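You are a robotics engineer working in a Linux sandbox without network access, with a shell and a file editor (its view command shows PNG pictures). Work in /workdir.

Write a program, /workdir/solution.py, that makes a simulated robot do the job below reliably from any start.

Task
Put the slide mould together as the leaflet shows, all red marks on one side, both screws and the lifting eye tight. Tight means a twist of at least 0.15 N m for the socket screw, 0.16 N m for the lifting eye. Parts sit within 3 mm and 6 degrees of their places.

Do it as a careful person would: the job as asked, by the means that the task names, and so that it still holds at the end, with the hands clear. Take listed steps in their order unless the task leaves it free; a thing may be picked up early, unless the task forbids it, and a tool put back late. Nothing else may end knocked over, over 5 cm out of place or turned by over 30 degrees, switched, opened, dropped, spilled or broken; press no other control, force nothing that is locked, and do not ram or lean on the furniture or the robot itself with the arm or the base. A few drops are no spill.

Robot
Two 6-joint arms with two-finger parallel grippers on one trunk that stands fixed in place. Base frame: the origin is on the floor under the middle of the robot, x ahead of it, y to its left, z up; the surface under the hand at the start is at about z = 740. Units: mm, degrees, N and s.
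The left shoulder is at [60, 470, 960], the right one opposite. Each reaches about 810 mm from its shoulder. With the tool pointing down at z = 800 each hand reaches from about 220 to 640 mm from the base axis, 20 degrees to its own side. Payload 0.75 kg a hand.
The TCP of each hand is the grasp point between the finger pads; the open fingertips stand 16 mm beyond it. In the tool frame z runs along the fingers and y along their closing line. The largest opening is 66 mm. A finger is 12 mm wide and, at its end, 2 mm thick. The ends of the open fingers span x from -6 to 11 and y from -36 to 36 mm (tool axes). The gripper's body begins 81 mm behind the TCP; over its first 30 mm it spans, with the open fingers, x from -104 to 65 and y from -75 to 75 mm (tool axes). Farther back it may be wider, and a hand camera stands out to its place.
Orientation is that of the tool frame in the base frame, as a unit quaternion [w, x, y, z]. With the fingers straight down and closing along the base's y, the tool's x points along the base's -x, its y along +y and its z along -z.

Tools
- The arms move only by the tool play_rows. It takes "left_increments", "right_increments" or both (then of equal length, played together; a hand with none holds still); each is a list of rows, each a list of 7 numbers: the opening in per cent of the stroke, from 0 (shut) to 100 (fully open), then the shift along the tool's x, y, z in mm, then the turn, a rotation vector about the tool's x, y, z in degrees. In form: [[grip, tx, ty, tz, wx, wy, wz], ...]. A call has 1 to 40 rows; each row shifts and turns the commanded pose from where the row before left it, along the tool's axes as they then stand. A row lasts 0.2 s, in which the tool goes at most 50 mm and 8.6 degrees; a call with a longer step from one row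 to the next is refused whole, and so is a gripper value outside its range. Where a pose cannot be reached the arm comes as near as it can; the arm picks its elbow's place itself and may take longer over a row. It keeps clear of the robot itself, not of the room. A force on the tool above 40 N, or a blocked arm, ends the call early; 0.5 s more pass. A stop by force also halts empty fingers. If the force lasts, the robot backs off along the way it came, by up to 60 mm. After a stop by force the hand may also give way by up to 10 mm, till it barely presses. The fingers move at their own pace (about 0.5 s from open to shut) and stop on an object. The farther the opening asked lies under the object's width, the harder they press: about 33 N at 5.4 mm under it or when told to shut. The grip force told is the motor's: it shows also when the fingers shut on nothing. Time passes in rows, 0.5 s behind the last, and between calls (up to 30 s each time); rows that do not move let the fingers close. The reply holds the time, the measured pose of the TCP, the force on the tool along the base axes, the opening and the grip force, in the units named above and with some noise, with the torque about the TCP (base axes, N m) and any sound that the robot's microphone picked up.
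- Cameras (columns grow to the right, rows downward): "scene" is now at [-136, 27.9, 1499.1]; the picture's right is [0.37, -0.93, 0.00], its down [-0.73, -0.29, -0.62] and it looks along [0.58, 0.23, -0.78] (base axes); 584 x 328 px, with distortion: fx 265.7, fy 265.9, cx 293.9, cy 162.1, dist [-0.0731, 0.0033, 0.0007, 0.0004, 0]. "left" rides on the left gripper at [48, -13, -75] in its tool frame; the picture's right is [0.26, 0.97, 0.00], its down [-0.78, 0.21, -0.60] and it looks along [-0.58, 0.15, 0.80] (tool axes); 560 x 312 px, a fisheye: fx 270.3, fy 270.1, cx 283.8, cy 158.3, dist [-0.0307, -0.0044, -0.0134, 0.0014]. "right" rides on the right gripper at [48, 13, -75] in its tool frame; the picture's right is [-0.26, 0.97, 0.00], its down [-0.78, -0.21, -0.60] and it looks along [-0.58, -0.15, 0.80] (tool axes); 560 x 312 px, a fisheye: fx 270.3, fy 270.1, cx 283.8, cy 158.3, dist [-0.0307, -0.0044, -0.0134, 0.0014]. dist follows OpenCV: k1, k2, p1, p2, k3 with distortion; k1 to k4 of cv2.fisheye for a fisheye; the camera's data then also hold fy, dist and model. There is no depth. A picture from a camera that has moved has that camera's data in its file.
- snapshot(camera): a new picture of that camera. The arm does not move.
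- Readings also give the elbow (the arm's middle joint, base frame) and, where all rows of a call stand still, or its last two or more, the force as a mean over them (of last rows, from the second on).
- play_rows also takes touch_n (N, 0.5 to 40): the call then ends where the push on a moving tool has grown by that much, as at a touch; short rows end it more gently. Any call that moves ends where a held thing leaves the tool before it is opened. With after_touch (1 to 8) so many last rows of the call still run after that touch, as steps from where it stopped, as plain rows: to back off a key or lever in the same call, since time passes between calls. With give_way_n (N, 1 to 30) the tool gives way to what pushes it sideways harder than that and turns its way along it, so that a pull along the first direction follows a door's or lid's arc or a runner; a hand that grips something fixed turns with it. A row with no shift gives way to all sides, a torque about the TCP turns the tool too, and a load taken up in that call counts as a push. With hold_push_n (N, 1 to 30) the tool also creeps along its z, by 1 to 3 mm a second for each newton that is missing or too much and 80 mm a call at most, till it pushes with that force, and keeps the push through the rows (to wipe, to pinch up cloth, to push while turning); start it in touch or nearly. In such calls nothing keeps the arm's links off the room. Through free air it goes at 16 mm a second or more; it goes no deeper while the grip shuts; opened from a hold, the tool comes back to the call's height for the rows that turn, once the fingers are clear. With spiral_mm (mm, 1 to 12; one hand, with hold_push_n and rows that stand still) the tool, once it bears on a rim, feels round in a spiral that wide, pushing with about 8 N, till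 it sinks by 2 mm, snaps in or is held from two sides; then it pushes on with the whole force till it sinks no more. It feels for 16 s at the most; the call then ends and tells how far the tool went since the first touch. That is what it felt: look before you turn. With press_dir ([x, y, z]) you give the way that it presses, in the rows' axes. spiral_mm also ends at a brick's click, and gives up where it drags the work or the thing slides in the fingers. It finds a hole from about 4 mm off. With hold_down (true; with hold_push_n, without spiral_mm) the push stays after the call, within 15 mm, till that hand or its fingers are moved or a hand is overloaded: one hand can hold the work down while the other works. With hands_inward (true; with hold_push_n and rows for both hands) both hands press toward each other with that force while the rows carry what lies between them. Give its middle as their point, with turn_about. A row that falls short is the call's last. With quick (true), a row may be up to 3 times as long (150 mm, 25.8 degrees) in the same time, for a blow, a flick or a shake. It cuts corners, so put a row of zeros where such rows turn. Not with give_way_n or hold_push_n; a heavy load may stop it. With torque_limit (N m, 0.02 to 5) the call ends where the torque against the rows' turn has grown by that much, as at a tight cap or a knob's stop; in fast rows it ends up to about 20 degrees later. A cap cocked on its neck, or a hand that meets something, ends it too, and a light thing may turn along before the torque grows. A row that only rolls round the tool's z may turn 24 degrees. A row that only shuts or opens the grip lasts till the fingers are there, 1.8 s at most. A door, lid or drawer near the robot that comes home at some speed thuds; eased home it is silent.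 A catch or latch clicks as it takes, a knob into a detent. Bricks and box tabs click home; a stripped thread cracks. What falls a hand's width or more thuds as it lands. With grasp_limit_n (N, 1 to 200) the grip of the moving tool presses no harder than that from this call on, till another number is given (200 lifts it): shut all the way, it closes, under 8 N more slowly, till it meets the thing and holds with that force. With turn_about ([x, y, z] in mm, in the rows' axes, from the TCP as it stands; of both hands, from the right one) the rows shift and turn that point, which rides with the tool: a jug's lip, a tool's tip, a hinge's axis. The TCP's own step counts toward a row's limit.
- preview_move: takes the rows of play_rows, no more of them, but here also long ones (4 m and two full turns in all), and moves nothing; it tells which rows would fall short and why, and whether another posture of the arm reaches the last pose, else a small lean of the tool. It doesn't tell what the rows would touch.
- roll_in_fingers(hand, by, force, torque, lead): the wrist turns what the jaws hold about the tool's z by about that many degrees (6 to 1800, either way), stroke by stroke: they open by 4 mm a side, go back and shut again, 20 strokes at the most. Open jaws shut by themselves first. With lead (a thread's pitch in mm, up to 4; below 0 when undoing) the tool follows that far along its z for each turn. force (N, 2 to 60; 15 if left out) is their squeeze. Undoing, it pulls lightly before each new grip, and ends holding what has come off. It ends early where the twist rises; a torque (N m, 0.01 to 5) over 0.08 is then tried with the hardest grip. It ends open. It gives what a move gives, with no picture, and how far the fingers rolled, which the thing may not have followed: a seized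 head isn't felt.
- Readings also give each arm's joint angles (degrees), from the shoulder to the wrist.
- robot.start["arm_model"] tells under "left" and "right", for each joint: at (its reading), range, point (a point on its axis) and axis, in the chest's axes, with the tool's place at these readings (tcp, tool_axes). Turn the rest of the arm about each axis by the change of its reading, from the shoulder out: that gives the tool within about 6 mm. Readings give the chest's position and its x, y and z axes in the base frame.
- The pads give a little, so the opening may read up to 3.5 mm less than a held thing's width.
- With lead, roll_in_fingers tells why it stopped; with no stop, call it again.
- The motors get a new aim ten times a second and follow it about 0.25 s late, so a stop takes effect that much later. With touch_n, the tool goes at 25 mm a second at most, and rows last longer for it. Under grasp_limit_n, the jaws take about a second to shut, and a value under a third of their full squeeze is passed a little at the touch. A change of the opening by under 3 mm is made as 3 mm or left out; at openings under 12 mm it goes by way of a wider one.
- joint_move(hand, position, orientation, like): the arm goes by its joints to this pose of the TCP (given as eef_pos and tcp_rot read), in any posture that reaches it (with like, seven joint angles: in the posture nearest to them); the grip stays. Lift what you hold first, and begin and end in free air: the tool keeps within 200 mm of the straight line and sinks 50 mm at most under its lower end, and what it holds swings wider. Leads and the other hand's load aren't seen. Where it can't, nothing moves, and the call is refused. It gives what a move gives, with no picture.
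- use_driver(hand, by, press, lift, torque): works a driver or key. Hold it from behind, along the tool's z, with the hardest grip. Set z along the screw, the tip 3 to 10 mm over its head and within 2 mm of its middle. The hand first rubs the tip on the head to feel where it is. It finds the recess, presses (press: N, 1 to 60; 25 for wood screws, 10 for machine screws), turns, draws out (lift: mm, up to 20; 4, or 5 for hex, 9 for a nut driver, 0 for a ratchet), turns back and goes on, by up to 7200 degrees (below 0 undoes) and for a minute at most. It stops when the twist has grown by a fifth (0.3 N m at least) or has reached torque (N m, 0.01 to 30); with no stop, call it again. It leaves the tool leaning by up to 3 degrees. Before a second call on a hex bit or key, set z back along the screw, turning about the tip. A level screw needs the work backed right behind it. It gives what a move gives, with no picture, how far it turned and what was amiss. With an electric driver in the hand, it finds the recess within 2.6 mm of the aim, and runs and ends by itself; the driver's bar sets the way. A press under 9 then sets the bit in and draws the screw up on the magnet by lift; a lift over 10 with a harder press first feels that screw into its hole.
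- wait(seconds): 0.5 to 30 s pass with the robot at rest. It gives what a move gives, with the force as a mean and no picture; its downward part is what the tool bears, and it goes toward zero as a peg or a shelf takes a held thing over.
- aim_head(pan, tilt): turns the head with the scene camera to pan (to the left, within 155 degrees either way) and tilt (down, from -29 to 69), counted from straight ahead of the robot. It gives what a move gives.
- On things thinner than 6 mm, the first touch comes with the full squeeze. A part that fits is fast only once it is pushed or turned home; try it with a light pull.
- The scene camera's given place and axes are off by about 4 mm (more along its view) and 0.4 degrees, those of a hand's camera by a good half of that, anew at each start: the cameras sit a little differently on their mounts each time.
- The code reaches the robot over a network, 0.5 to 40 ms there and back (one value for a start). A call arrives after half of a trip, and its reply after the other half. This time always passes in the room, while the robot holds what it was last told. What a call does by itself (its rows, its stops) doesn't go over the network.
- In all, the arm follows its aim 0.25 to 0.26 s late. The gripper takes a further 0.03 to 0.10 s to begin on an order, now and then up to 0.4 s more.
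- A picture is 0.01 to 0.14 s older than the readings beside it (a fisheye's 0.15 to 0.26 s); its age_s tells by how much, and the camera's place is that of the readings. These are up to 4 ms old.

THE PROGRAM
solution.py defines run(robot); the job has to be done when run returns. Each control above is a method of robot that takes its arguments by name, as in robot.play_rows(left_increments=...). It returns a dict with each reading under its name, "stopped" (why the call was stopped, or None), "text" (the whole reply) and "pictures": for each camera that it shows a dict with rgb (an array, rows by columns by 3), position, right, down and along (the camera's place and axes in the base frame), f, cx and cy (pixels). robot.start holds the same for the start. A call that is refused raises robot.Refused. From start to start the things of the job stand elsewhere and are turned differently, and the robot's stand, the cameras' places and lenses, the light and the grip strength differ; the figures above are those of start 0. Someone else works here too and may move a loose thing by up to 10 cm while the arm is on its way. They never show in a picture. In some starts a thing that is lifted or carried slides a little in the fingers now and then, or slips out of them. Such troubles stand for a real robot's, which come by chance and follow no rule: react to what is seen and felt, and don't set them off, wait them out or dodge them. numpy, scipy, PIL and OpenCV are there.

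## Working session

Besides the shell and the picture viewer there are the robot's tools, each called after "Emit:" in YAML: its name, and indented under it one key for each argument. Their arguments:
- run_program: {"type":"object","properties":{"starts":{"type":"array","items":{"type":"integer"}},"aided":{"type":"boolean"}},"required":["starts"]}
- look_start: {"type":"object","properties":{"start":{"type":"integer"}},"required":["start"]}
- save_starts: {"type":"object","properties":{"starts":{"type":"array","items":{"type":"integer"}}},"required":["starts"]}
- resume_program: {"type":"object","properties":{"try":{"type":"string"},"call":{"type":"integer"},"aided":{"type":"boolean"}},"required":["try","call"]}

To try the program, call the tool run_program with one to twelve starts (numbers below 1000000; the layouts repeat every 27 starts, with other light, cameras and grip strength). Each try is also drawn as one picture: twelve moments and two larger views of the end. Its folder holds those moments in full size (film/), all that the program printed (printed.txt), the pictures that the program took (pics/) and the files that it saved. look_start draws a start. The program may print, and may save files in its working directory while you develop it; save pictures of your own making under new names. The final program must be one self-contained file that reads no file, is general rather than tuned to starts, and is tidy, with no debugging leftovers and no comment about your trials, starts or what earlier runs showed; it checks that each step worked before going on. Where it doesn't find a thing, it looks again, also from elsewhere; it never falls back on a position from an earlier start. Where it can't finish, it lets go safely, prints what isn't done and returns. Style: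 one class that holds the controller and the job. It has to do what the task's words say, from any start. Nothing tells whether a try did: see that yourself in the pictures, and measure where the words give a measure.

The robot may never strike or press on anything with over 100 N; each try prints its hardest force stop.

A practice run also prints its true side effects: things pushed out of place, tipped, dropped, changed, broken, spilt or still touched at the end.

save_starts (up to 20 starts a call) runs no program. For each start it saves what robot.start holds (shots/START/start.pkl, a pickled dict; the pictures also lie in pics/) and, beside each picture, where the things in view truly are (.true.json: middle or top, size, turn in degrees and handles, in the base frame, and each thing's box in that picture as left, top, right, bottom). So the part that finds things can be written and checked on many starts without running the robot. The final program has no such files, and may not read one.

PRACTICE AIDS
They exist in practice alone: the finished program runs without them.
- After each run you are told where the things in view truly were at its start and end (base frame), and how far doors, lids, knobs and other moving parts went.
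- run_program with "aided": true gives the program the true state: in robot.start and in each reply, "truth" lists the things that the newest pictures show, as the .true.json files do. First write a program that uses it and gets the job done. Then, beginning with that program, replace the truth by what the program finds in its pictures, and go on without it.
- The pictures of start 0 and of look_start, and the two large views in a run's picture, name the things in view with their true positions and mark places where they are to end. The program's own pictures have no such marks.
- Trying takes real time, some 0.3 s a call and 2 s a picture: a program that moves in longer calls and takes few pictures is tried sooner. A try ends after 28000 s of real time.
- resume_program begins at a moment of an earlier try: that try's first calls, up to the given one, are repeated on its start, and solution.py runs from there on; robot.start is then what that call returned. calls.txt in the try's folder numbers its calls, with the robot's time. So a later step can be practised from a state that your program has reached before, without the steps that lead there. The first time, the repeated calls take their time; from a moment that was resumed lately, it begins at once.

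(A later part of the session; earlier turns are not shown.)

```bash
cd /workdir; sed -n 860,1304p src/f_job.py
```

```text
        self.check_grip(arm)
        self.weigh_up(view, arm)
        close = self.keep_up_with(view, arm, self.base)
        goal = self.base.pose @ place
        if not close or np.linalg.norm((self.base.pose - before)[:2, 3]) > 15:
            if not np.isfinite(grasp_costs(arm, self.room(), goal[None], arm.grasp, seat, True)[0]):
                raise RuntimeError('the base has been moved')
            self.travel(arm, raised(goal @ inverse(arm.hold), seat.entry + 30))
            view = self.look(arm)
            self.track(view, self.base, widely=False)
            goal = self.base.pose @ place
        if part.name in ('washer', 'screw'):
            return self.centred(view, goal, TABLE + (63 if part.name == 'washer' else 63.8))
        if np.linalg.norm((self.tool(arm) @ arm.hold - goal)[:2, 3]) > 12:
            self.line(arm, raised(goal @ inverse(arm.hold), seat.entry + 30), 12)
            self.line(arm, raised(goal @ inverse(arm.hold), seat.entry + 14), 8)
            self.weigh_up(self.look(arm), arm)
        return goal

    def centred(self, view, goal, level):
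        """A pose over a screw hole, moved to where a picture shows the dark opening that plate and washer leave."""
        rim = frame((*goal[:2, 3], level))
        found = fit(view, [new_body(SHAPES['screw hole'], rim)], rim, (1.5, 1.5, 0, 0, 0, 0), 1.5)
        self.log('  centred', found.score, found.seen, (found.pose - rim)[:2, 3])  #D
        self.note_hole(view, found)  #D
        return shifted(goal, (found.pose - rim)[:3, 3]) if found.score > 0.4 and found.seen[0] >= 9 else goal

    def close_in(self, arm, tool, within):
        """Comes down to a pose in free air, and again with a corrected aim till it is within so many mm sideways.

        Every joint takes a run-up, so that its friction acts the same way each time."""
        end, top = joint_path(arm, [tool, raised(tool, 9)])
        way = np.where(end < top, -1, 1) * np.maximum(np.abs(end - top), RUN_UP)
        self.line(arm, pose_at(arm, end - way), 8)
        end, light = end - arm.zeros, strain(arm, tool, arm.load) < LIFTABLE - 0.3
        aim = end - lag_at(arm, end, way)
        for again in range(4 if light else 1):
            if light:
                self.steer(arm, end - way - lag_at(arm, end, -way))
            self.steer(arm, aim)
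            self.log('  closing in', (self.tool(arm) - tool)[:3, 3])  #D
            if np.linalg.norm((self.tool(arm) - tool)[:3, 3] * (1, 1, 0.3)) < within + 0.1 * again:
                break
            aim = aim + (end - self.joints(arm)).clip(-1, 1) * (0.7 if again else 1)

    def bear_down(self, arm, tool):
        """Goes down to a pose at which a heavy part rests, so that the arm no longer carries it."""
        load, arm.load = arm.load, None
        try:
            self.line(arm, raised(tool, -2.5), 3, free=False)
        finally:
            arm.load = load if arm.part else None

    def rock_in(self, arm, goal, tool):
        """Lowers the core, and shifts it about till both of its tabs drop into their notches. Tells whether they did."""
        self.bear_down(arm, tool)
        for shift in ROCKING:
            gap = (self.tool(arm) - tool)[2, 3]
            self.log('  lowered to', 0, (self.tool(arm) - tool)[:3, 3], self.reading(arm, 'ft_force'))  #D
            if gap < 2.2:
                break
            aside = shifted(tool, goal[:3, :3] @ shift)
            self.sync(arm)
            self.line(arm, raised(aside, gap + 1), 2.5, free=False)
            self.bear_down(arm, aside)
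        return (self.tool(arm) - tool)[2, 3] < 2.2

    def lower(self, arm, seat, goal, astray, searching):
        """Lowers the held part into its seat; tells whether it got there.

        A screw first catches its washer if that lies astray. searching: it feels for the way at the rim."""
        part, tool, last = arm.part, goal @ inverse(arm.hold), max(seat.short, arm.grasp.short)
        if solve(arm, tool)[1] < 1:
            raise RuntimeError(f'the {part.name} cannot be put in as it now hangs')
        if not seat.entry:
            self.close_in(arm, raised(tool, last + 0.8), 0.4)
            self.grip(arm, arm.grasp.width + 0.8)
            return True
        dragging = np.linalg.norm(astray) > 1.7
        self.close_in(arm, shifted(tool, astray * (0.85 if dragging else 0.4) + (seat.entry + 3) * Z), 1.0 if part.kind.large else 0.5)
        self.log('  over seat', step_between(goal, self.tool(arm) @ arm.hold))  #D
        arm.bumped, lag = True, self.joints(arm) - arm.aim
        if part.name == 'core':
            return self.rock_in(arm, goal, tool)
        if dragging:
            self.sink(arm, tool[2, 3] + seat.entry - 3.5, lag)
            self.log('  caught', astray, (self.tool(arm) - tool)[:3, 3])  #D
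            self.line(arm, shifted(tool, -0.6 * unit(astray) + (seat.entry - 3) * Z), 2, free=False)
            self.log('  dragged', (self.tool(arm) - tool)[:3, 3])  #D
            lag = None
        for depth in [*np.arange(seat.entry - 7, last + 2, -10), last]:
            at_rim = (self.tool(arm) - tool)[2, 3] > seat.entry - 2
            if not depth and part.kind.large:
                self.bear_down(arm, tool)
            elif lag is None:
                self.line(arm, raised(tool, depth or -2.5), 3, free=False)
            else:
                self.sink(arm, tool[2, 3] + min(depth or -2, seat.entry - 6), lag)
            self.log('  lowered to', depth, (self.tool(arm) - tool)[:3, 3], self.reading(arm, 'ft_force'))  #D
            limit = min(depth + min(3.5, 0.4 * seat.entry), seat.entry - 2.2)
            if (self.tool(arm) - tool)[2, 3] > limit and (searching or not at_rim):
                self.seek(arm, 8)
                lag = None
            gap = (self.tool(arm) - tool)[:3, 3]
            self.log('  then', gap)  #D
            if gap[2] > limit or np.hypot(*gap[:2]) > 6:
                return part.name.endswith('plate') and gap[2] < seat.entry - 9
            if gap[2] < last + 1:
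                break
            tool = shifted(tool, gap * (1, 1, 0))
        return part.name != 'eye' or self.stands(arm, goal)

    def stands(self, arm, goal):
        """Looks whether the held part is upright in its hole, and has not just given way in the fingers."""
        self.weigh_up(self.look(arm), arm)
        pose = self.tool(arm) @ arm.hold
        gap = (pose - goal)[:3, 3]
        self.log('  stands', gap, angle_between(pose[:3, 2], Z))  #D
        return angle_between(pose[:3, 2], Z) < 7 and np.hypot(*gap[:2]) < 5 and gap[2] < 3

    def washers_under(self, seat):
        return [thing for thing in self.things
                if thing.name == 'washer' and thing.goal and seat.thread and (thing.goal.place == seat.place)[:2].all()]

    def straying(self, washer, look):
        """How far a washer lies from its hole. A screw's tip can draw it back from nearby."""
        seen = not look or self.inspect(washer)
        astray = (washer.pose - self.base.pose @ washer.goal.place)[:3, 3] * (1, 1, 0)
        if not seen or np.linalg.norm(astray) > 9:
            washer.done = False
            raise RuntimeError('the washer has been pushed aside')
        return astray

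    def put_in(self, arm, seat, pose):
        """Puts the held part into a seat on the base. The eye gets its first turn there, so that it stands."""
        part, place = arm.part, seat.place @ flat(0, 0, 0, yaw_of(inverse(self.base.pose) @ pose) * seat.spins)
        part.homes.append(Record(on=self.base, place=place, seat=seat))
        for count, peck in enumerate([None] * 3 if part.kind.large else PECKS + [None] * 2):
            astray = sum((self.straying(washer, count > 0) for washer in self.washers_under(seat)), np.zeros(3))
            if seat.spins and solve(arm, self.base.pose @ place @ inverse(arm.hold))[1] < 6:
                places = spins_of(place)
                tools = self.base.pose @ places @ inverse(arm.hold)
                place = places[tool_costs(arm, self.room(), tools, arm.grasp.snug, lift_from(seat), seat.tight).argmin()]
            goal = self.line_up(arm, seat, place)
            aside = turn(Z * heading(self.tool(arm)[:3, 0])) @ (*(peck or (0, 0)), 0)
            if self.lower(arm, seat, shifted(goal, aside), astray, searching=peck is None):
                break
            self.rise(arm, max(15, seat.entry + 18 - (self.tool(arm) @ arm.hold - goal)[2, 3]))
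        else:
            raise RuntimeError(f'the {part.name} does not go in')
        if seat.thread and part.name == 'eye':
            start = self.tool(arm)
            foot = (goal[:3, 3] + carry(start, arm.hold[:3, 3])) / 2
            self.glide(arm, first_stroke(arm, self.room(), raised(start, -2), foot), free=False)
            part.turned = -turn_of(self.tool(arm) @ inverse(start))[2] % 360
            self.log('  first stroke', part.turned, (self.tool(arm) @ arm.hold - goal)[:3, 3])  #D
            goal = goal @ flat(0, 0, 0, -part.turned)
        part.felt = True
        self.let_go(arm, goal, seat)

    # ------------------------------------------------------------ tightening, pressing and checking

    def feel_along(self, arm, path, strokes):
        """Turns what the fingers hold step by step, till it stays behind and so forces them apart.

        Gives how far it did that (far below zero if they slid off it), and the least opening."""
        least = self.reading(arm, 'opening')
        for aim in self.ahead_of_lag(arm, path)[0]:
            self.steer(arm, aim)
            opening = self.reading(arm, 'opening')
            least = max(min(least, opening), strokes.narrowest)
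            self.note_feel(arm)  #D
            if not -5 < opening - least < strokes.forced or arm.aim is not aim:
                break
        return opening - least, least

    def tighten(self, part):
        """Turns a screw or the eye, which stands in its thread, stroke by stroke. Tells whether it got tight.

        It is tight when its flats force the jaws apart, which takes well over the twist that is asked for."""
        seat, room, eye = part.seat, self.room(part), part.name == 'eye'
        foot = carry(self.base.pose, seat.place[:3, 3])
        plans = [plan for plan in (strokes_at(arm, room, foot, eye) for arm in self.arms) if plan]
        if not plans:
            raise RuntimeError(f'there is no room to turn the {part.name}')
        strokes = min(plans, key=lambda plan: plan.cost)
        arm, facing, shift, sag = strokes.arm, heading(part.pose[:3, 1]), np.zeros(3), 0.0
        self.log('STROKES', arm.name, strokes.cost, strokes.lean, len(strokes.poses))  #D

        def next_stroke():
            poses = [shifted(pose, shift + Z * max(0, strokes.fall - part.turned / 360 * PITCH)) for pose in strokes.poses]
            askew = [abs((heading(pose[:3, 1]) - facing + 90) % 180 - 90) * eye for pose in poses[:max(1, len(poses) - 2)]]
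            return poses[next((index for index, angle in enumerate(askew) if angle < 5.5), int(np.argmin(askew))):]

        def drawn_from(pose):
            """How far the shut fingers are from a pose, along their closing line and in height."""
            error, across = (self.tool(arm) - pose)[:3, 3], unit(pose[:3, 1] * (1, 1, 0))
            return (error @ across * across + error * Z).clip(-3, 3)

        arm.opening = strokes.opening + 6
        self.travel(arm, raised(next_stroke()[0], 40))
        if not self.track(self.look(arm), self.base, widely=False):
            self.keep_up_with(self.look(arm), arm, self.base)
            raise RuntimeError('the base has been moved')
        shift = (carry(self.base.pose, seat.place[:3, 3]) - foot) * (1, 1, 0)
        self.line(arm, next_stroke()[0], 6, free=False)
        full, stop, proofs, misses = 360 * seat.thread / PITCH, None, 0, 0
        for _ in range(int(2 * full / (10 * len(strokes.poses))) + 8):
            poses = next_stroke()
            aims = [raised(pose, -sag) for pose in poses]
            self.grip(arm, strokes.opening)
            self.glide(arm, way_back(arm, self.tool(arm), aims), free=False)
            width = self.grip(arm, 0)
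            start, errors, forced = self.joints(arm), [drawn_from(poses[0])], 0.0
            if not -4 < width - strokes.width < 4:
                misses, shift = misses + 1, shift - Z
                if misses > 3 or eye:
                    raise RuntimeError(f'the fingers lost the {part.name} while turning it')
            elif stop and eye or part.turned > strokes.loose * full:
                forced, least = self.feel_along(arm, joint_path(arm, aims[1:]), strokes)
                if forced <= -5:
                    shift[2] = max(-2, shift[2] - 0.6)
                elif not eye and least > 11.3 and part.turned > full + 300:
                    shift[2] = min(2, shift[2] + 0.6)
            else:
                stop = self.glide(arm, joint_path(arm, aims[1:]), free=False, **({'torque_limit': 0.3} if eye else {}))
            angle = sweep_of(arm, start, self.joints(arm))
            part.turned += angle
            facing = heading(self.tool(arm)[:3, 1]) + 3.5 * max(0, self.reading(arm, 'opening') - width) * eye
            part.place = seat.place @ flat(0, 0, -min(seat.thread, part.turned / 360 * PITCH), facing - 90 - yaw_of(self.base.pose))
            self.settle(self.base, self.base.pose)
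            error = np.mean(errors + [drawn_from(poses[-1])] * (angle > 10 * len(poses) - 15), 0)
            shift, sag = shift + 0.7 * error * (1, 1, 0), np.clip(sag + 0.6 * error[2], -4, 4)
            self.note_stroke(arm, part, part.turned, angle, width, stop, poses, forced, error, shift, sag)  #D
            proofs += forced >= strokes.forced
            if proofs == strokes.proofs:
                break
        self.grip(arm, strokes.opening)
        self.rise(arm, 45)
        return proofs == strokes.proofs

    def press(self, part):
        """Pushes a part down with the tips of the shut fingers. Gives how far over its seat it is felt to be then."""
        home = self.base.pose @ part.seat.place
        tools = np.array([pose @ new_grasp((0, 0, 0), 0, lean, 0, 0, depth=0).pose
                          for lean in (0, -15, 15, -30, 30) for pose in spins_of(frame(carry(home, part.kind.crown)))])
        room, offers = self.room(part), []
        for arm in self.arms:
            turns = np.array([np.linalg.norm(step_between(self.tool(arm), tool)[3:]) for tool in tools])
            costs = tool_costs(arm, room, raised_all(tools, 2), finger_points(0), 30)
            costs += turns / 60 + 8 * (1 + tools[:, 2, 2]) + 2 * arm.parked
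            offers.append((costs.min(), arm, tools[costs.argmin()]))
        cost, arm, tool = min(offers, key=lambda offer: offer[0])
        height = (part.pose - home)[2, 3]
        if np.isfinite(cost):
            arm.opening = 0
            self.travel(arm, raised(tool, max(0, height) + 25))
            self.line(arm, raised(tool, max(0, height) + 10), 5)
            self.line(arm, raised(tool, -12), 3, free=False)
            self.log('  pressed', (self.tool(arm) - tool)[:3, 3], self.reading(arm, 'ft_force'))  #D
            height = (self.tool(arm) - tool)[2, 3]
            self.line(arm, raised(tool, height + 10), 4, free=False)
            self.line(arm, raised(tool, height + 45), 10)
            arm.opening = 40
        return height

    def finish(self, part):
        """Sees to it that a part in its seat is home there and tight; else it is stuck, and has to be put in anew."""
        def height():
            if not self.inspect(part):
                self.uproot(part)
                raise RuntimeError(f'the {part.name} is not in its place')
            ends = part.kind.points if part.kind.large else [(0, 0, 0)]
            return (carry(part.place, ends) - carry(seat.place, ends))[:, 2].max() - 0.7 * part.kind.large

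        seat, felt, part.felt = part.seat, part.felt, False
        gap = 0.0 if felt and seat.thread else height()
        off = step_between(seat.place, part.place)
        if seat.thread:
            tight = gap < 4 and self.tighten(part)
            gap = 0.0 if tight and part.turned / 360 * PITCH > 0.8 * seat.thread else height() + seat.thread
            part.done = tight and gap < 2
            part.stuck = gap > 2 and (part.turned < 360 or not tight)
        else:
            askew = np.hypot(*off[:2]) > 4.5 if part.name == 'washer' else abs(off[1]) + 1.54 * abs(off[5]) > 2.3
            if part.name in ('washer', 'core') and askew:
                gap = np.inf
            elif part.name != 'washer' and (gap > 2 or part.name.endswith('plug')):
                gap = min(self.press(part), height())
            part.done = gap < 2.5 or part.name == 'washer' and not askew
            part.stuck = not part.done
        if part.done and part.name != 'washer':
            part.place = seat.place @ flat(0, 0, -seat.thread, yaw_of(part.place) * seat.spins)
            self.settle(self.base, self.base.pose)
        self.note_done(part, gap)  #D

    # ------------------------------------------------------------ the whole job

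    def hop(self, part):
        """Takes a part one hop toward its goal; tells whether it is seen to be home there."""
        seat, route = part.goal, next((arm.route for arm in self.arms if arm.part is part), None)
        if not route:
            for thing in [self.base] + [home.on for home in part.homes] + [part.on, part]:
                if thing and thing.pose is None:
                    self.find(thing)
            if part.seat is not seat or part.stuck:
                if part.kind.mass > 0.5:
                    self.survey()
                route = self.plan(part, seat)
                for washer in self.washers_under(seat) if route.seat and part.seat is not seat else []:
                    washer.done = False
                    self.persist(self.hop, washer)
                if not self.take(part, route):
                    return False
        if route and route.seat:
            self.put_in(route.arm, route.seat, route.end)
        elif route:
            self.set_down(route.arm, route.end)
        if part.seat is seat:
            self.finish(part)
        return part.done

    def put_aside(self, arm):
        """Puts the held part on the table, where there is room and strength for that."""
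        kind, room = arm.part.kind, self.room()
        if headroom(room.near, self.tool(arm) @ arm.hold, kind.points) < 15:
            self.rise(arm, 20)
        tool, out = self.tool(arm), distance_from(arm.root[:3, 3])
        least = out(tool[None, :3, 3])[0] - 30 if strain(arm, tool, arm.load) > LIFTABLE + 0.3 else 0
        stations = table_stations(kind, room, kind.rests, [distance_from(tool[:3, 3])])
        if carry(arm.route.start, kind.points)[:, 2].min() < TABLE + 2 and kind.large:
            stations.append(new_station([arm.route.start], cost=4))
        offers = [(cost + station.cost, pose) for station in stations if out(station.poses[:1, :3, 3])[0] > least
                  for cost, pose in zip(grasp_costs(arm, room, station.poses, arm.grasp, None, True), station.poses)]
        cost, pose = min(offers, key=lambda offer: offer[0], default=(np.inf, None))
        if np.isfinite(cost):
            self.set_down(arm, pose)

    def recover(self):
        """After a mishap, empties the hands if that can be done well, and lifts them clear."""
        for arm in self.arms:
            if arm.part:
                arm.load = load_of(arm.part.kind, arm.hold)
                self.check_grip(arm)
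                self.put_aside(arm)
            elif not arm.parked and clearance(arm, self.room(), self.tool(arm)[None], bulk(arm))[0] < 45:
                self.grip(arm, max(arm.opening, min(STROKE, self.reading(arm, 'opening') + 6)))
                self.rise(arm, 50)

    def persist(self, step, *details):
        """Repeats a step, with a recovery after each mishap, till it tells that it is done."""
        trouble = None
        for _ in range(TRIES):
            try:
                if trouble:
                    self.recover()
                trouble = None
                if step(*details):
                    return
            except Exception as error:
                trouble = error
                self.log('TROUBLE', trouble)  #D
        raise RuntimeError(trouble or 'a part could not be put in its place')

    def assemble(self, name, seat):
        """Brings the nearest part of that name into its seat, by as many hops and tries as it takes."""
        def remoteness(part):
            return min(np.linalg.norm((part.pose - arm.root)[:2, 3]) for arm in self.arms) if part.pose is not None else 999

        part = min((thing for thing in self.things if thing.name == name and not thing.done), key=remoteness)
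        part.goal = seat
        self.persist(self.hop, part)

    def fetch_early(self, part):
        """Moves a part to a free place if it lies on another, or if the grown mould would bar the way to it.

        Tells whether all is well."""
        if part.pose is None and part.last is None:
            return True
        if part.pose is None:
            self.find(part)
        kind, left = part.kind, self.arms[0].root[:3, 3]
        top = new_body(SHAPES['top plate'], self.base.pose @ dict(STEPS)['top plate'].place)
        rooms = self.room(part), new_room(self.standing(part) + [top], self.wall, self.clutter)
        places = table_stations(kind, rooms[1], kind.rests[:1], [distance_from(left, least=430)])
        places = [pose for place in places if place.cost < 2 for pose in place.poses]
        if not places:
            return True
        stations = [new_station(spins_of(part.pose) if kind.round else [part.pose]), new_station(places)]
        now, later = (min(best_routes(kind, self.arms, room, stations), key=lambda route: route.cost, default=None)
                      for room in rooms)
        if not now or later and later.cost < now.cost + 12 and not part.on:
            return True
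        self.note_route(part, now)  #D
        if self.take(part, now):
            self.set_down(now.arm, now.end)
        return False

    def get_ready(self):
        self.call('aim_head', pan=5, tilt=55)
        self.survey()
        self.calibrate_arms()
        self.survey()
        leftmost = max(carry(thing.pose, thing.kind.points)[:, 1].max() for thing in self.standing())
        self.area = (*TABLE_AREA[:3], leftmost - 20)
        found = [self.locate(thing) for thing in self.things[:8] if thing.pose is None]
        self.chart()
        if all(found):
            self.offside |= cv2.dilate(self.clutter.astype(np.uint8), disc(8)) > 0
        self.ready = True
        self.note_world()  #D
        for name in ('bush', 'eye'):
            self.persist(self.fetch_early, self.thing(name))

    def leave_off(self):
        """Lets go of whatever is held, and takes both hands clear."""
        for attempt in range(4):
            try:
                for arm in self.arms:
                    if arm.part and attempt:
                        self.lay_down(arm)
                self.recover()
                if not any(arm.part for arm in self.arms):
                    for arm in self.arms:
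                        self.park(arm)
                    return
            except Exception as trouble:
                print(f'While taking the hands clear: {trouble}.')

    def run(self):
        steps = list(STEPS)
        try:
            self.get_ready()
            while steps:
                self.assemble(*steps[0])
                steps.pop(0)
            print('The mould is put together.')
        except Exception as trouble:
            self.log('TROUBLE', trouble)  #D
            print(f'Stopped: {trouble}. Not done: {", ".join(name for name, _ in steps)}.')
        self.leave_off()


def run(robot):
    MouldJob(robot).run()
```

```bash
cd /workdir; cat src/e_plan.py | sed -n 1,300p
```

```text
# ---------------------------------------------------------------- parts and how to hold them

PAD = 3.5
TIPS = np.array([(-1.4, 0, 16), (8.7, 0, 16)])
HOVER = 72.0
HOP_COST = 7.0
HAND_CORNERS = np.array([(x, side * y, z) for side in (1, -1) for x, y, z in (
    (16, 75, -81), (-16, 75, -81), (61, 18, -85), (56, 0, -72), (38, 45, -81), (-45, 45, -95), (-104, 25, -99),
    (-104, 25, -122))])
WRIST = np.vstack([lifted(circle(0, 0, 52, 8), z) for z in (-135, -160)])


def finger_points(opening):
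    """Points on the outside of both fingers, in the tool frame."""
    blade = [(x, opening / 2 + y, 16 - up) for up in (0, 3, 7, 13, 22, 36, 58)
             for x in np.linspace(-1.4 - 0.35 * up, 8.7 + 0.19 * up, 3 + up // 12) for y in (0, 1 + 0.42 * up)]
    knuckle = [(x, opening / 2 + 25, z) for x, z in ((28, -50), (0, -60), (-33, -70))]
    return np.vstack([np.array(blade + knuckle) * (1, side, 1) for side in (1, -1)])


def body_points():
    """Points on the gripper's body, camera and wrist, in the tool frame."""
    rail = [(x, y, z) for x in (-18, 18) for y in np.linspace(-76, 76, 9) for z in (-80, -110)]
    tail = [(x, y, np.interp(x, (-105, -45, -18), (-97, -93, -80))) for x in np.linspace(-105, -30, 5) for y in (-27, 0, 27)]
    camera = [(x, y, z) for x, z in ((42, -72), (58, -71), (66, -88), (75, -130)) for y in (-30, 0, 30)]
    return np.vstack([HAND_CORNERS, rail, tail, camera] + [lifted(circle(0, 0, 50, 8), z) for z in (-160, -220)])


def new_grasp(point, azimuth, lean, width, floor=None, play=14, cost=0.0, depth=4.0, resting=False, firm=False):
    """A pose of the tool in a part's frame: the pads meet at point, or with their tips at the height floor.

    The tool leans about its closing line. play is how much wider than the part the jaws open.
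    resting: the tips stand on what the part lies on. firm: a thread can be started with it.
    held is the tool's pose once the part hangs in the fingers."""
    axes = turn(Z * azimuth) @ turn(-Y * lean) @ DOWN
    pose = frame(np.array(point, float) - axes @ (PAD, 0, 16 - depth), axes)
    if floor is not None:
        pose = raised(pose, floor - carry(pose, TIPS)[:, 2].min())
    opening = min(STROKE, width + play)
    return Record(pose=pose, held=pose, width=width, opening=opening, cost=cost, resting=resting, firm=firm, rough=False,
                  short=max(0, -(floor or 0)), middle=np.array([PAD, 0, 16 - depth]),
                  fingers=np.vstack([finger_points(opening), finger_points(width)[::3]]),
                  snug=finger_points(width + 4))


def upright_grasps(point, width, floor, scale, most, azimuths=(0,), cost=0.0, leans=None, **options):
    """Grasps from above with leans up to most; the risk of a lean grows with its square over scale."""
    return [new_grasp((*point, 0), azimuth, lean, width, floor, cost=cost + (lean / scale) ** 2, **options)
            for azimuth in azimuths for lean in leans or range(-most, most + 1, 6)]


def lying_grasps(height, width, azimuths=(0,), leans=(50, 56, 62, 76, 90, 110, 124, 130), cost=30.0, sides=(1, -1), **options):
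    """Grasps across a part that lies on its side."""
    return [new_grasp((0, 0, height), azimuth, lean * side, width, cost=cost, **options)
            for azimuth in azimuths for lean in leans for side in sides]


def rough(grasps):
    """The same grasps, marked as too unsure to put a part into its seat with."""
    return [Record(**{**vars(grasp), 'rough': True}) for grasp in grasps]


def off_centre(grasps, aside, cost):
    """The same grasps with the jaws set aside along their closing line, so that they draw the part to them as they shut."""
    return [Record(**{**vars(grasp), 'pose': grasp.pose @ frame(aside * Y), 'cost': grasp.cost + cost}) for grasp in grasps]


def wall_grasps(side):
    """Grasps on a long wall of the cavity plate, whose weight will wedge it askew between the fingers.

    The best are deep, lean a little toward the heel and are set askew from the start. The others lean otherwise,
    or keep the hand farther in over the plate."""
    wall, grasps = frame((0.5, 43.5 * side, 13)), []
    for azimuth, yaw, best in ((0, 1.5, -11), (180, 3.3, 13)):
        askew = shifted(wall, 1.5 * side * Y) @ frame(axes=turn(Z * yaw * side) @ turn(-X * 6.9 * side)) @ inverse(wall)
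        for change, cost in ((0, 0), (-6, 8), (6, 12), (12, 20), (18, 28), (24, 36)):
            lean = best - change * np.sign(best)
            grasp, wide = (new_grasp((*wall[:2, 3], 0), azimuth, lean, 35, 1, play, cost, 13) for play in (16, 32))
            pose = askew @ grasp.pose
            grasp.pose = grasp.held = wide.held = raised(pose, 0.6 - carry(pose, grasp.fingers)[:, 2].min())
            grasps += [grasp] + off_centre([wide], -12 * side * np.sign(pose[1, 1]), 30) * (change % 12 == 0)
    return grasps


def on_side(height, angle, middle):
    """The pose on the table of a part that lies on its side."""
    return frame((0, 0, height), turn(X * angle)) @ frame((0, 0, -middle))


def make_kinds():
    """Each kind of part: its colour, mass, grasps, and the ways in which it can rest on the table or perch on an edge."""
    kinds = {}

    def add(name, colour, grasps=(), rests=(np.eye(4),), round_=False, mass=0.0):
        shape = SHAPES[name]
        points = np.vstack([solid.points for solid in shape.solids])
        kinds[name] = Record(name=name, shape=shape, colour=colour, grasps=grasps, rests=rests, round=round_,
                             mass=mass, marks=[marks_of(shape, colour, rest) for rest in rests],
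                             points=points, middle=(points.min(0) + points.max(0)) / 2, large=np.ptp(points[:, 0]) > 100,
                             rim=np.vstack([points, shape.edges[::4, :3]]), crown=Z * points[:, 2].max(),
                             perches=(), decks=(), sure=0.5, plain=0.3)

    both, upright = (0, 180), np.eye(4)
    add('base', 'grey')
    add('rack', 'any')
    across = upright_grasps((-5, 0), 52, 1.2, 7, 30, both)
    add('insert', 'light', across + off_centre(across, 4.5, 6) + off_centre(across, -4.5, 6)
        + upright_grasps((-65.4, 0), 17.3, 1.5, 14, 30, (90, 270), 12, play=10), mass=0.15)
    add('core', 'yellow', upright_grasps((0, 0), 42, 3, 9, 24, both, play=17)
        + rough(upright_grasps((0, 0), 42, 1.5, 9, 0, both, leans=(-48, -42, -36, -30, 30, 36, 42, 48), play=17))
        + upright_grasps((0, 0), 42, 1.5, 9, 0, both, 40, (-36, -30, 30, 36), play=17), mass=0.68)
    add('top plate', 'light', upright_grasps((3, 0), 56, 13.5, 8, 24, both), mass=1.08)
    add('cavity plate', 'light', wall_grasps(1) + wall_grasps(-1), mass=1.39)
    add('pin', 'any', upright_grasps((0, 0), 12, 40, 9, 42) + rough(lying_grasps(36, 12, depth=2)),
        (upright, on_side(6, 90, 30)), True)
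    add('screw', 'dark', upright_grasps((0, 0), 13, 45.5, 8, 30, firm=True) + lying_grasps(49, 13, depth=2),
        (upright, on_side(5.4, 86.8, 25)), True)
    add('washer', 'grey', upright_grasps((0, 0), 16, -2.5, 8, 30) + upright_grasps((0, 0), 16, 0, 2.5, 24, cost=2, resting=True),
        round_=True)
    for name, colour, width in (('size plug', 'yellow', 18), ('date plug', 'red', 14)):
        add(name, colour, upright_grasps((0, 0), width, 6.2, 7, 24, cost=1) + upright_grasps((0, 0), width, 2, 9, 30)
            + rough(lying_grasps(7, width, depth=2)), (upright, on_side(width / 2, 90, 5)), True)
    add('bush', 'dark', upright_grasps((0, 0), 24, 14, 10, 60) + rough(lying_grasps(19, 24)),
        (upright, on_side(12, 90, 15), on_side(12.75, 180, 12.75)), True)
    fallen = on_side(8, 101, 26)
    add('eye', 'grey', upright_grasps((0, 0), 20, 11, 8, 24, both, play=10, resting=True, firm=True)
        + upright_grasps((0, 0), 7.6, 37, 12, 30, both, 9, play=22, firm=True)
        + lying_grasps(33, 36, (270,), range(51, 152, 10), 0, (1,), depth=5)
        + lying_grasps(33, 36, (90,), range(51, 152, 10), 0, (-1,), depth=5), (fallen,))
    further = rough(upright_grasps((0, 0.6), 50, 1.5, 14, 0, both, 8, (-55, -48, -36, 0, 36, 48, 55), play=16))
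    for angle in range(-15, 200, 15):
        tube = carry(fallen, (13.2 * np.cos(np.radians(angle)), 0, 33 + 13.2 * np.sin(np.radians(angle))))
        further += upright_grasps(tube[:2], 9.4, max(0.5, tube[2] - 5), 10, 0, (90 - angle, 270 - angle), 3,
                                  (-24, -12, 0, 12, 24, 34, 41, 45, 49), play=14, resting=tube[2] < 6)
    for grasp in further:
        grasp.pose = grasp.held = inverse(fallen) @ grasp.pose
    kinds['eye'].grasps += further

    for kind in kinds.values():
        kind.slack = (2, 1, 2, 4, 5, 2) if kind.large else (2, 1, 2, 1, 3, 0)
    kinds['eye'].slack, kinds['washer'].slack = (2, 1, 0.7, 4, 2, 3), (2, 1, 0.3, 0.5, 1, 0)
    for name, decks in (('rack', [22]), ('insert', [9]), ('base', [25]), ('cavity plate', [26]), ('top plate', [12, 30])):
        kinds[name].decks = decks
    for name in ('base', 'cavity plate', 'top plate'):
        height = kinds[name].decks[0]
        kinds[name].marks[0].append(('red', 0.3, lifted(np.linspace((-76, -54), (-44, -54), 8), height)))
    kinds['base'].marks[0].append(('light', -0.3, kinds['base'].marks[0][0][2][:20]))
    kinds['cavity plate'].marks[0].append(('grey', -0.4, lifted(np.linspace((-50, 0), (50, 0), 10), 20)))
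    kinds['cavity plate'].crown = np.array([0, 44, 26])
    kinds['core'].crown[0] = DOME[0]
    kinds['core'].plain = 0.15
    kinds['eye'].sure, kinds['base'].sure = 0.4, 0.42
    ring, hole, rim = (carry(fallen, np.insert(circle(0, 33, radius, 16), 1, 0, 1)) for radius in (14, 5, 24))
    stem = carry(fallen, [(0, 0, 2), (0, 0, 5), (0, 0, 8), (-7, 0, 13), (7, 0, 13)])
    beside = np.vstack([rim[:11], rim[14:], carry(fallen, [(-11, 0, 2), (11, 0, 2), (0, 0, -6)])])
    kinds['eye'].marks = [[('grey', 0.65, ring), ('grey', 0.35, stem), ('grey', -0.2, hole), ('grey', -0.4, beside),
                           ('grey', -0.6, lifted(circle(0, 0, 37), 4))]]
    kinds['eye'].perches = (on_side(5.3, 79, 33),)
    kinds['eye'].marks.append([('grey', weight, carry(kinds['eye'].perches[0] @ inverse(fallen), points))
                               for weight, points in ((0.8, stem), (-0.8, beside[-3:]))])
    kinds['washer'].marks[0][0] = ('grey', 1.0, lifted(circle(0, 0, 6.1), 1.6))
    kinds['washer'].marks[0].append(('grey', -0.3, lifted(circle(0, 0, 1.5, 5), 0)))
    kinds['rack'].marks = [[('dark', 0.2, np.array([(25, 0, 22), (75, 0, 22)]))]]
    return kinds


def new_seat(x, y, z, entry, short=0.0, spins=False, tight=False, thread=0.0):
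    """A part's place on the base. It first meets the rim entry above that place, and is let go short above it.

    spins: it may face any way. tight: the jaws have little room. thread: how far it is screwed in from there."""
    return Record(place=frame((x, y, z)), entry=entry, short=short, spins=spins, tight=tight, thread=thread)


KINDS = make_kinds()
BODY_POINTS = body_points()
RACKED = ([('pin', (x, 50, 4)) for x in (-75, -25, 25, 75)] + [('screw', (x, 0, 4)) for x in (-75, -25)]
          + [('washer', (x, -52, 30)) for x in (-75, -25)] + [('size plug', (25, -50, 22)), ('date plug', (75, -50, 22))])
STEPS = ([('insert', new_seat(0, 0, 25, 8)), ('size plug', new_seat(-49, 0, 25, 9, 4, True)),
          ('date plug', new_seat(18, 0, 25, 9, 4, True))]
         + [('pin', new_seat(x, y, 5, 20, 0, True)) for x, y in PIN_HOLES]
         + [('cavity plate', new_seat(0, 0, 25, 43, 6)), ('core', new_seat(0, 0, 42, 6.5, tight=True)),
            ('top plate', new_seat(0, 0, 51, 17)), ('eye', new_seat(*EYE_HOLE, 57.5, 5.5, 0, True, thread=5.5)),
            ('bush', new_seat(*BUSH_HOLE, 52, 11, 0, True))]
         + [('washer', new_seat(x, y, 63, 0, 0.7, True)) for x, y in SCREW_HOLES]
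         + [('screw', new_seat(x, y, 24, 40.6, 0, True, thread=4.4)) for x, y in SCREW_HOLES])
EYE_STAND = new_seat(*BUSH_HOLE, 52, 11, 0, True)
# The jaws open to opening between strokes, and shut to about width, or to narrowest on flats. A thread runs freely for
# the share loose of its turns. It is tight once it has so many times (proofs) pushed the jaws apart by forced.
TURNING = {'screw': Record(opening=19, width=12, narrowest=10.2, fall=2.0, loose=1.0, forced=0.85, proofs=2),
           'eye': Record(opening=48, width=7.6, narrowest=6.4, fall=4.5, loose=0.75, forced=2.0, proofs=1)}

# ---------------------------------------------------------------- room

CELL = 2.0
MAP_X, MAP_Y = np.arange(0, 900, CELL), np.arange(-700, 850, CELL)
SWEEP = [np.array([x, y, TABLE]) for x in (290, 520) for y in (-250, -50, 150, 350)]


def disc(diameter):
    cells = 2 * int(round(diameter / CELL / 2)) + 1
    return cv2.getStructuringElement(cv2.MORPH_ELLIPSE, (cells, cells))


def cells_of(points):
    return (np.clip(np.round((points[..., 0] - MAP_X[0]) / CELL), 0, len(MAP_X) - 1).astype(int),
            np.clip(np.round((points[..., 1] - MAP_Y[0]) / CELL), 0, len(MAP_Y) - 1).astype(int))


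def outline_of(points):
    return cv2.convexHull(np.c_[cells_of(points)[::-1]].astype(np.int32))


def table_map(view, known):
    """What the scene picture shows besides the table and known bodies: wide areas, and all that needs a wide berth."""
    strange = sample(view, view.colours['any'] * uncovered(view, known), grid(MAP_X, MAP_Y, TABLE + 4)) > 0.5
    strange = strange.astype(np.uint8)
    for body in known:
        cv2.fillConvexPoly(strange, outline_of(carry(body.pose, body.kind.points)), 0)
    wide = cv2.morphologyEx(cv2.morphologyEx(strange, cv2.MORPH_CLOSE, disc(8)), cv2.MORPH_OPEN, disc(56))
    front = cv2.dilate(wide * (MAP_X < 270)[:, None], disc(8)) > 0
    strange[front & ~np.roll(front, -16, 0)] = 0
    return wide > 0, strange > 0


def back_wall(wide):
    """Heights over the table of the leaflets, which lean back from where the bare table ends."""
    bare = ~wide & (MAP_X > TRUNK_FRONT)[:, None]
    behind = wide & (MAP_X > 530)[:, None] & (np.cumsum(bare, 0) * CELL > 60)
    behind = cv2.morphologyEx(np.maximum.accumulate(behind, 0).astype(np.uint8), cv2.MORPH_OPEN, np.ones((1, 61)))
    return np.minimum(270, np.cumsum(behind, 0) * CELL * 1.7 + 10 * behind)


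def heights_of(bodies, wall):
    """A height map of the leaflets and some bodies."""
    tops = (TABLE + wall).astype(np.float32)
    for body in bodies:
        for solid in body.shape.solids:
            points = carry(body.pose, solid.points)
            layer = np.zeros_like(tops)
            cv2.fillConvexPoly(layer, outline_of(points), points[:, 2].max())
            np.maximum(tops, layer, out=tops)
    return tops


def new_room(bodies, wall, clutter):
    """Height maps of all that stands about, grown a little (near), more (wide) and much (far).

    free tells how far each place is from anything, known or not."""
    tops = heights_of(bodies, wall)
    taken = (tops > TABLE + 0.5) | (cv2.dilate(clutter.astype(np.uint8), np.ones((31, 31))) > 0)
    return Record(near=cv2.dilate(tops, disc(4)), wide=cv2.dilate(tops, disc(12)), far=cv2.dilate(tops, np.ones((21, 21))),
                  free=cv2.distanceTransform((~taken).astype(np.uint8), cv2.DIST_L2, 3).clip(0, 500) * CELL)


def headroom(tops, poses, points):
    """For each pose, how high the lowest of the points is over a height map."""
    there = spread_over(poses, points)
    return (there[..., 2] - tops[cells_of(there)]).min(-1)


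def trunk_gap(arm, poses, points):
    """For each pose of the tool, how far the hand and the points keep from the trunk, truly and as the robot reckons."""
    gaps = np.full(len(poses), 50.0)
    near = (poses[:, 0, 3] < TRUNK_FRONT + 220) & (poses[:, 2, 3] < TRUNK_TOP + 100)
    if near.any():
        there = spread_over(np.array([poses[near], as_read(arm, poses[near])]), np.vstack([points, HAND_CORNERS, WRIST]))
        true, read = np.maximum(there[..., 0] - TRUNK_FRONT, there[..., 2] - TRUNK_TOP).min(-1)
        gaps[near] = np.minimum(true + 4, read)
    return gaps


def clearance(arm, room, poses, points):
    """For each pose of the tool, how far the hand and the points keep from all that stands about."""
    return np.minimum(headroom(room.wide, poses, np.vstack([points, BODY_POINTS])), trunk_gap(arm, poses, points) + 4)


def posture_costs(arm, tools):
    """How awkward each pose of the tool is for an arm; infinite where it is out of reach."""
    joints, spare = solve(arm, tools)
    cost = (4 * ramp(spare, 30, 6) + 20 * ramp(spare, 6, -2) + 3 * ramp(joints[..., 4], 35, 15) + 3 * ramp(np.abs(joints[..., 3]), 70, 160)
            + np.abs(joints[..., 5]) / 180 + 3 * ramp(np.abs(joints[..., 5]), 145, 165))
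    good = (spare > 0) & (joints[..., 4] > 15) & (joints[..., 4] < 119) & (np.abs(joints[..., [3, 5]]) < 165).all(-1)
    return np.where(good, cost, np.inf)


def tool_costs(arm, room, tools, fingers, rise, tight=False):
    """The risk of having the tool at each of many poses, from which it must be able to rise."""
    costs = np.where(tools[:, 2, 2] < -0.4, posture_costs(arm, tools), np.inf)
    reached = np.flatnonzero(np.isfinite(costs))
    tools = tools[reached]
    sunk = -headroom(room.near, tools, fingers) - (6 if tight else 0)
    gap, trunk = headroom(room.wide, tools, BODY_POINTS), trunk_gap(arm, tools, fingers[::2])
    bad = (spread_over(tools, fingers)[..., 2].min(-1) < TABLE - 0.6) | (sunk > 4.5) | (gap < -3)
    bad |= (solve(arm, raised_all(tools, rise))[1] < 3) | (trunk < 0)
    extra = (4 * np.clip(sunk - 0.6, 0, None) + 2 * (headroom(room.wide, tools, fingers) < -0.6)
             + 3 * np.clip(5 - gap, 0, None) + 2 * (headroom(room.far, tools, BODY_POINTS) < 10)
             + 3 * ramp(trunk, 16, 6) + 10 * ramp(trunk, 6, 0))
    costs[reached] += np.where(bad, np.inf, extra)
    return costs
```

```bash
cd /workdir; cat src/e_plan.py | sed -n 300,440p
```

```text
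def grasp_costs(arm, room, poses, grasp, seat, putting):
    """The risk of taking or putting a part with a grasp at each of many poses, on the table or in a seat."""
    if putting and seat and (grasp.rough or seat.thread and not grasp.firm):
        return np.full(len(poses), np.inf)
    tools = poses @ (grasp.held if putting else grasp.pose)
    tools[:, 2, 3] += max(seat.short if seat else 0, grasp.short) if putting else 0
    tight = bool(seat and seat.tight)
    costs = tool_costs(arm, room, tools, grasp.snug if tight else grasp.fingers, lift_from(seat), tight)
    return costs + 6 * ramp(solve(arm, tools)[1], 25, 6) if putting and seat else costs


def lift_from(seat):
    """How far a part is lifted straight up from its seat, or from the table."""
    return max(45, seat.entry + 25 if seat else 0)


def spins_of(pose, step=15):
    return np.array([pose @ flat(0, 0, 0, angle) for angle in range(0, 360, step)])


def new_station(poses, seat=None, cost=0.0):
    """A place for a part, with all the poses that are as good as each other there."""
    return Record(poses=np.array(poses), seat=seat, cost=cost)


def table_stations(kind, room, rests, remotenesses, spacing=30):
    """Free places on the table where a part can be put down on its way: the best by each measure of remoteness."""
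    places = grid(np.arange(240, 560, spacing / 2), np.arange(-400, 640, spacing / 2), TABLE).reshape(-1, 3)
    free = room.free[cells_of(places)]
    narrow = np.ptp(kind.points[:, 1]) / 2
    places, free = places[free > narrow + 7], free[free > narrow + 7]
    chosen, left = [], np.ones(len(places), bool)
    for remoteness in remotenesses:
        most = len(chosen) + 12600 / spacing ** 2
        for index in np.argsort(remoteness(places) - 1.5 * np.minimum(free, narrow + 40)):
            if len(chosen) < most and left[index]:
                chosen.append(places[index])
                left &= np.linalg.norm(places - places[index], axis=1) > spacing - 2
    stations = []
    for rest in rests:
        spinning = kind.round and abs(rest[2, 2]) > 0.9
        for place in chosen:
            for yaw in [0] if spinning else range(0, 360, 15):
                pose = flat(*place, yaw) @ rest
                gap = room.free[cells_of(carry(pose, kind.rim))].min()
                if gap > 6:
                    poses = spins_of(pose, 15 if spinning else 90) if kind.round else [pose]
                    stations.append(new_station(poses, cost=4 * ramp(gap, 35, 6)))
    return stations


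def distance_from(*points, least=0):
    """A measure of remoteness: how far places are from the farthest of some points, or least if that is more."""
    return lambda places: np.max([np.linalg.norm(places[:, :2] - point[:2], axis=1) for point in points], 0).clip(least)


def stations_for(kind, pose, arms, room, spacing):
    """Where a part may be put down: between the arms, or a plate near where it lies; the core by the left arm, too."""
    left, right = (arm.root[:3, 3] for arm in arms)
    if kind.name.endswith('plate'):
        return table_stations(kind, room, kind.rests, [distance_from(pose[:3, 3])], spacing)
    further = [distance_from(left, right + 140 * Y), distance_from(left, least=380)] if kind.name == 'core' else []
    rests = kind.rests[:1 if pose[2, 2] > 0.9 else 2]
    return table_stations(kind, room, rests, [distance_from(left, right, least=450), *further], spacing)


def load_of(kind, hold):
    return Record(place=carry(hold, kind.middle), mass=kind.mass)


def slides_of(room, rim):
    """The shifts over the table for which a part with this rim has room."""
    shifts = np.array([[turn(Z * angle) @ X * length for length in range(10, 160, 10)] for angle in range(0, 360, 15)])
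    gaps = room.free[cells_of(shifts[:, :, None] + rim)].min(-1)
    return shifts[np.minimum.accumulate(gaps, 1) >= min(6, room.free[cells_of(rim)].min())]


def best_slide(arm, room, tool):
    """The shift over the table that best eases the lifting of the part which the tool has just gripped."""
    shifts = np.vstack([0 * Z, slides_of(room, carry(tool @ arm.hold, arm.part.kind.rim))])
    tools = np.array([shifted(tool, shift) for shift in shifts])
    costs = np.maximum(strain(arm, tools, arm.load), LIFTABLE - 0.7) + np.linalg.norm(shifts, axis=1) / 500
    costs[1:] += tool_costs(arm, room, tools[1:], arm.grasp.snug, 45) / 30
    return shifts[costs.argmin()]


def slide_relief(kind, room, station, arm):
    """About how much strain (N m) sliding a part from a station can take off an arm's shoulder."""
    pose = station.poses[0]
    inward = unit((arm.root - pose)[:3, 3] * (1, 1, 0))
    return 0 if station.seat else 0.02 * np.max(slides_of(room, carry(pose, kind.rim)) @ inward, initial=0)


def best_routes(kind, arms, room, stations):
    """For each arm and grasp that can take a part at the first station, the first hop on its least risky way to the last."""
    options = [(arm, number, grasp) for arm in arms for number, grasp in enumerate(kind.grasps)]
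    costs = np.full((len(stations), len(options)), np.inf)
    choice = np.zeros(costs.shape, int)
    groups = {}
    for index, station in enumerate(stations):
        groups.setdefault((index > 0, id(station.seat), len(station.poses)), []).append(index)
    for members in groups.values():
        poses = np.concatenate([stations[index].poses for index in members])
        for column, (arm, _, grasp) in enumerate(options):
            table = grasp_costs(arm, room, poses, grasp, stations[members[0]].seat, members[0] > 0)
            table = table.reshape(len(members), -1)
            costs[members, column], choice[members, column] = table.min(1), table.argmin(1)
    fee = np.array([HOP_COST + grasp.cost for _, _, grasp in options])
    leaving = costs.copy()
    leaving[1:, [grasp.short > 0 for _, _, grasp in options]] = np.inf
    relief = {arm.name: slide_relief(kind, room, stations[0], arm) for arm in arms}
    for column, (arm, _, grasp) in enumerate(options if kind.mass > 0.5 else []):
        tools = np.array([station.poses[index] for station, index in zip(stations, choice[:, column])]) @ grasp.held
        torques = strain(arm, tools, load_of(kind, inverse(grasp.held)))
        torques[0] -= relief[arm.name]
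        leaving[:, column] += 5 * ramp(torques, LIFTABLE - 1, LIFTABLE) + 50 * ramp(torques, LIFTABLE, LIFTABLE + 2)
    remaining = np.full(len(stations), np.inf)
    for _ in range(5):
        remaining[0], remaining[-1] = np.inf, 0
        arrivals = costs + (remaining + [station.cost for station in stations])[:, None]
        totals = leaving + fee + arrivals.min(0)
        remaining = totals.min(1)
    return [Record(arm=arm, number=number, grasp=grasp, cost=totals[0, column], seat=stations[end].seat,
                   start=stations[0].poses[choice[0, column]], end=stations[end].poses[choice[end, column]])
            for column, ((arm, number, grasp), end) in enumerate(zip(options, arrivals.argmin(0)))
            if np.isfinite(totals[0, column])]


# ---------------------------------------------------------------- ways through the air


def bulk(arm):
    """Points, in the tool frame, on the fingers and on what they hold."""
    held = [carry(arm.hold, arm.part.kind.points[::1 + len(arm.part.kind.points) // 200])] if arm.part else []
    return np.vstack([finger_points(arm.opening_read if arm.part else arm.opening)[::2]] + held)


def way_to(arm, room, start, end):
    """Joint angles for a way from one pose of the tool to another: up, across and down again."""
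```

```bash
cd /workdir; sed -n 440,475p src/e_plan.py; sed -n 1,75p src/b_shapes.py; cat dev/ex.sh
```

```text
    """Joint angles for a way from one pose of the tool to another: up, across and down again."""
    points = bulk(arm)
    far = np.linalg.norm((start - end)[:2, 3]) > 130
    heavy = bool(arm.load and arm.load.mass > 0.5)
    wanted = 35 if arm.part and arm.part.kind.large else 14
    best = None
    for level in (80, 110, 140, 180, 230) if far else (0, 40, 80, 110, 140, 180):
        ends = [within_reach(arm, raised(pose, max(0, TABLE + level - carry(pose, points)[:, 2].min())), 8)
                if carry(pose, points)[:, 2].min() < TABLE + level - 3 else pose for pose in (start, end)]
        joints, spare = solve(arm, np.array(ends), 5)
        if spare.min() < 0:
            continue
        change = joints[1] - joints[0]
        count = int(np.abs(change * (1, 1, 1, 0.7, 0.7, 0.6)).max() / (2.2 if heavy else 3.6)) + 2
        share = (0.5 - 0.5 * np.cos(np.linspace(0, np.pi, count + 1)))[1:, None]
        for lead in (0, 1, -1):
            across = joints[0] + change * (share + lead * share * (1 - share) * (1, -1, -1, 0, -1, 0))
            gaps = clearance(arm, room, np.array(ends + [pose_at(arm, angles) for angles in across]), points)
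            gap = min(gaps[2:].min() - min(wanted, gaps[:2].min() - 4), 0) - 0.01 * max(0, wanted - gaps[:2].min()) * far
            if best is None or gap > best[0]:
                best = gap, ends, across
        if best[0] == 0:
            break
    if best is None:
        raise RuntimeError(f'the {arm.name} arm cannot reach there')
    _, ends, across = best
    step = 10 if heavy else 18
    up = [joint_path(arm, straight(arm, start, ends[0], step))] if ends[0] is not start else []
    down = [joint_path(arm, straight(arm, ends[1], end, step))] if ends[1] is not end else []
    return np.vstack(up + [across] + down)


def longest_run(costs, most):
    """First and last index of the cheapest stretch of finite costs, at most so long; longer is much better."""
    best = (np.inf, 0, 0)
    for first in range(len(costs)):
def finger_shape(opening):
    """Both fingers in the tool frame at a given opening; they show by their outline."""
    blade = [(8.17, 0, 15.6), (-1.85, 0, 15.85), (8.17, 1, 15.6), (-1.85, 1, 15.85),
             (19, 4.6, -42), (20, 25.5, -42), (-22.1, 5.5, -42), (-22.1, 20, -42)]
    knuckle = [(18.47 + 8.72 * np.cos(a), y, -50.1 + 9.27 * np.sin(a))
               for a in np.arange(24) * np.pi / 12 for y in (5, 25.3)]
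    root = [(-22.1, 5.5, -42), (-22.1, 20, -42), (-33.7, 8.7, -75), (-33.7, 20, -75),
            (19, 25.5, -75), (19, 6, -75), (19, 25.5, -55), (19, 6, -55)]
    pieces = [(np.array(piece) + (0.5, opening / 2, 0.25)) * (1, side, 1)
              for side in (1, -1) for piece in (blade, knuckle, root)]

    def outline(eye):
        ahead = unit(-eye)
        across = unit(np.cross(ahead, Y))
        rows = []
        for index in (0, 1, 3, 4):
            piece = pieces[index]
            image = (piece - eye) / ((piece - eye) @ ahead)[:, None]
            hull = piece[ConvexHull(np.c_[image @ across, image @ np.cross(ahead, across)]).vertices]
            for a, b in zip(hull, np.roll(hull, -1, 0)):
                count = max(1, int(np.linalg.norm(b - a) / 1.5))
                points = a + (b - a) * ((np.arange(count) + 0.5) / count)[:, None]
                keep = points[:, 0] > (17 if index in (1, 4) else -99)
                for other, solid in enumerate(shape.solids):
                    if other != index:
                        keep &= ~blocked(eye, eye + 4 * (points - eye), solid.planes, 0.7)
                rows.append(np.c_[points, np.tile(np.r_[unit(b - a), -1], (count, 1))][keep])
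        return np.vstack(rows)

    shape = new_shape(outline)
    shape.solids = [solid_of(piece) for piece in pieces]
    return shape


def eye_shape(stem=11.0, collar=4.3, centre=33.0, major=14.0, minor=3.85, wide=10.0, thin=3.7):
    """The lifting eye: stem along z from 0 up, ring in the x-z plane."""
    angles = np.radians(np.arange(-55, 236, 10))
    spine = np.c_[major * np.cos(angles), 0 * angles, centre + major * np.sin(angles)]
    along = np.c_[-np.sin(angles), 0 * angles, np.cos(angles)]

    def outline(eye):
        side = minor * unit(np.cross(along, eye - spine))
        return np.vstack([np.c_[spine + sign * side, along, np.zeros(len(side))] for sign in (-1, 1)])

    shape = new_shape(outline)
    add_rod(shape, 0, 0, thin, 0, stem, top=False, foot='under')
    add_rod(shape, 0, 0, wide, stem, stem + collar, foot='under')
    corners = 0.8 * minor * np.vstack([np.eye(3), -np.eye(3)])
    shape.solids += [solid_of(np.vstack([a + corners, b + corners])) for a, b in zip(spine[:-4:4], spine[4::4])]
    return shape


def dome_outline(eye):
    """The outline of the dome on the core."""
    eye = (eye - DOME) / DOME_RADII
    across = unit(np.cross(eye, Z + 0.01 * Y))
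    ring = circle(0, 0, np.sqrt(max(0.01, 1 - 1 / (eye @ eye))), 56) @ [across, np.cross(unit(eye), across)]
    points = (ring + eye / (eye @ eye)) * DOME_RADII + DOME
    return np.c_[points, unit(np.cross(eye, ring) * DOME_RADII), np.zeros(len(ring))][points[:, 2] > 9]


def sole(half, count=72):
    """A smooth closed outline, mirrored about x, through points from the toe to the heel."""
    half = np.array(half, float)
    points = np.vstack([half, (half * (1, -1))[-2::-1]])
    run = np.r_[0, np.cumsum(np.linalg.norm(np.diff(points, axis=0), axis=1))]
    return CubicSpline(run, points, bc_type='periodic')(np.arange(count) * run[-1] / count)


def plate_shape(height, pin_radius, screw_radius, solid=True):
    shape = new_shape()
    add_block(shape, box(-115, 115, -60, 60), 0, height, solid=solid)
    for x, y in PIN_HOLES:
        add_ring(shape, x, y, height, pin_radius, shade=1)
    for x, y in SCREW_HOLES:
#!/bin/bash
# ex.sh run lo hi [pattern] [width]
awk -v a=$2 -v b=$3 '$1>=a && $1<=b' /workdir/runs/$1/out.txt | grep -E "${4:-.}" | sed -E 's/ +/ /g; s/\[ /[/g; s/\. /.0 /g' | cut -c1-${5:-170}
```

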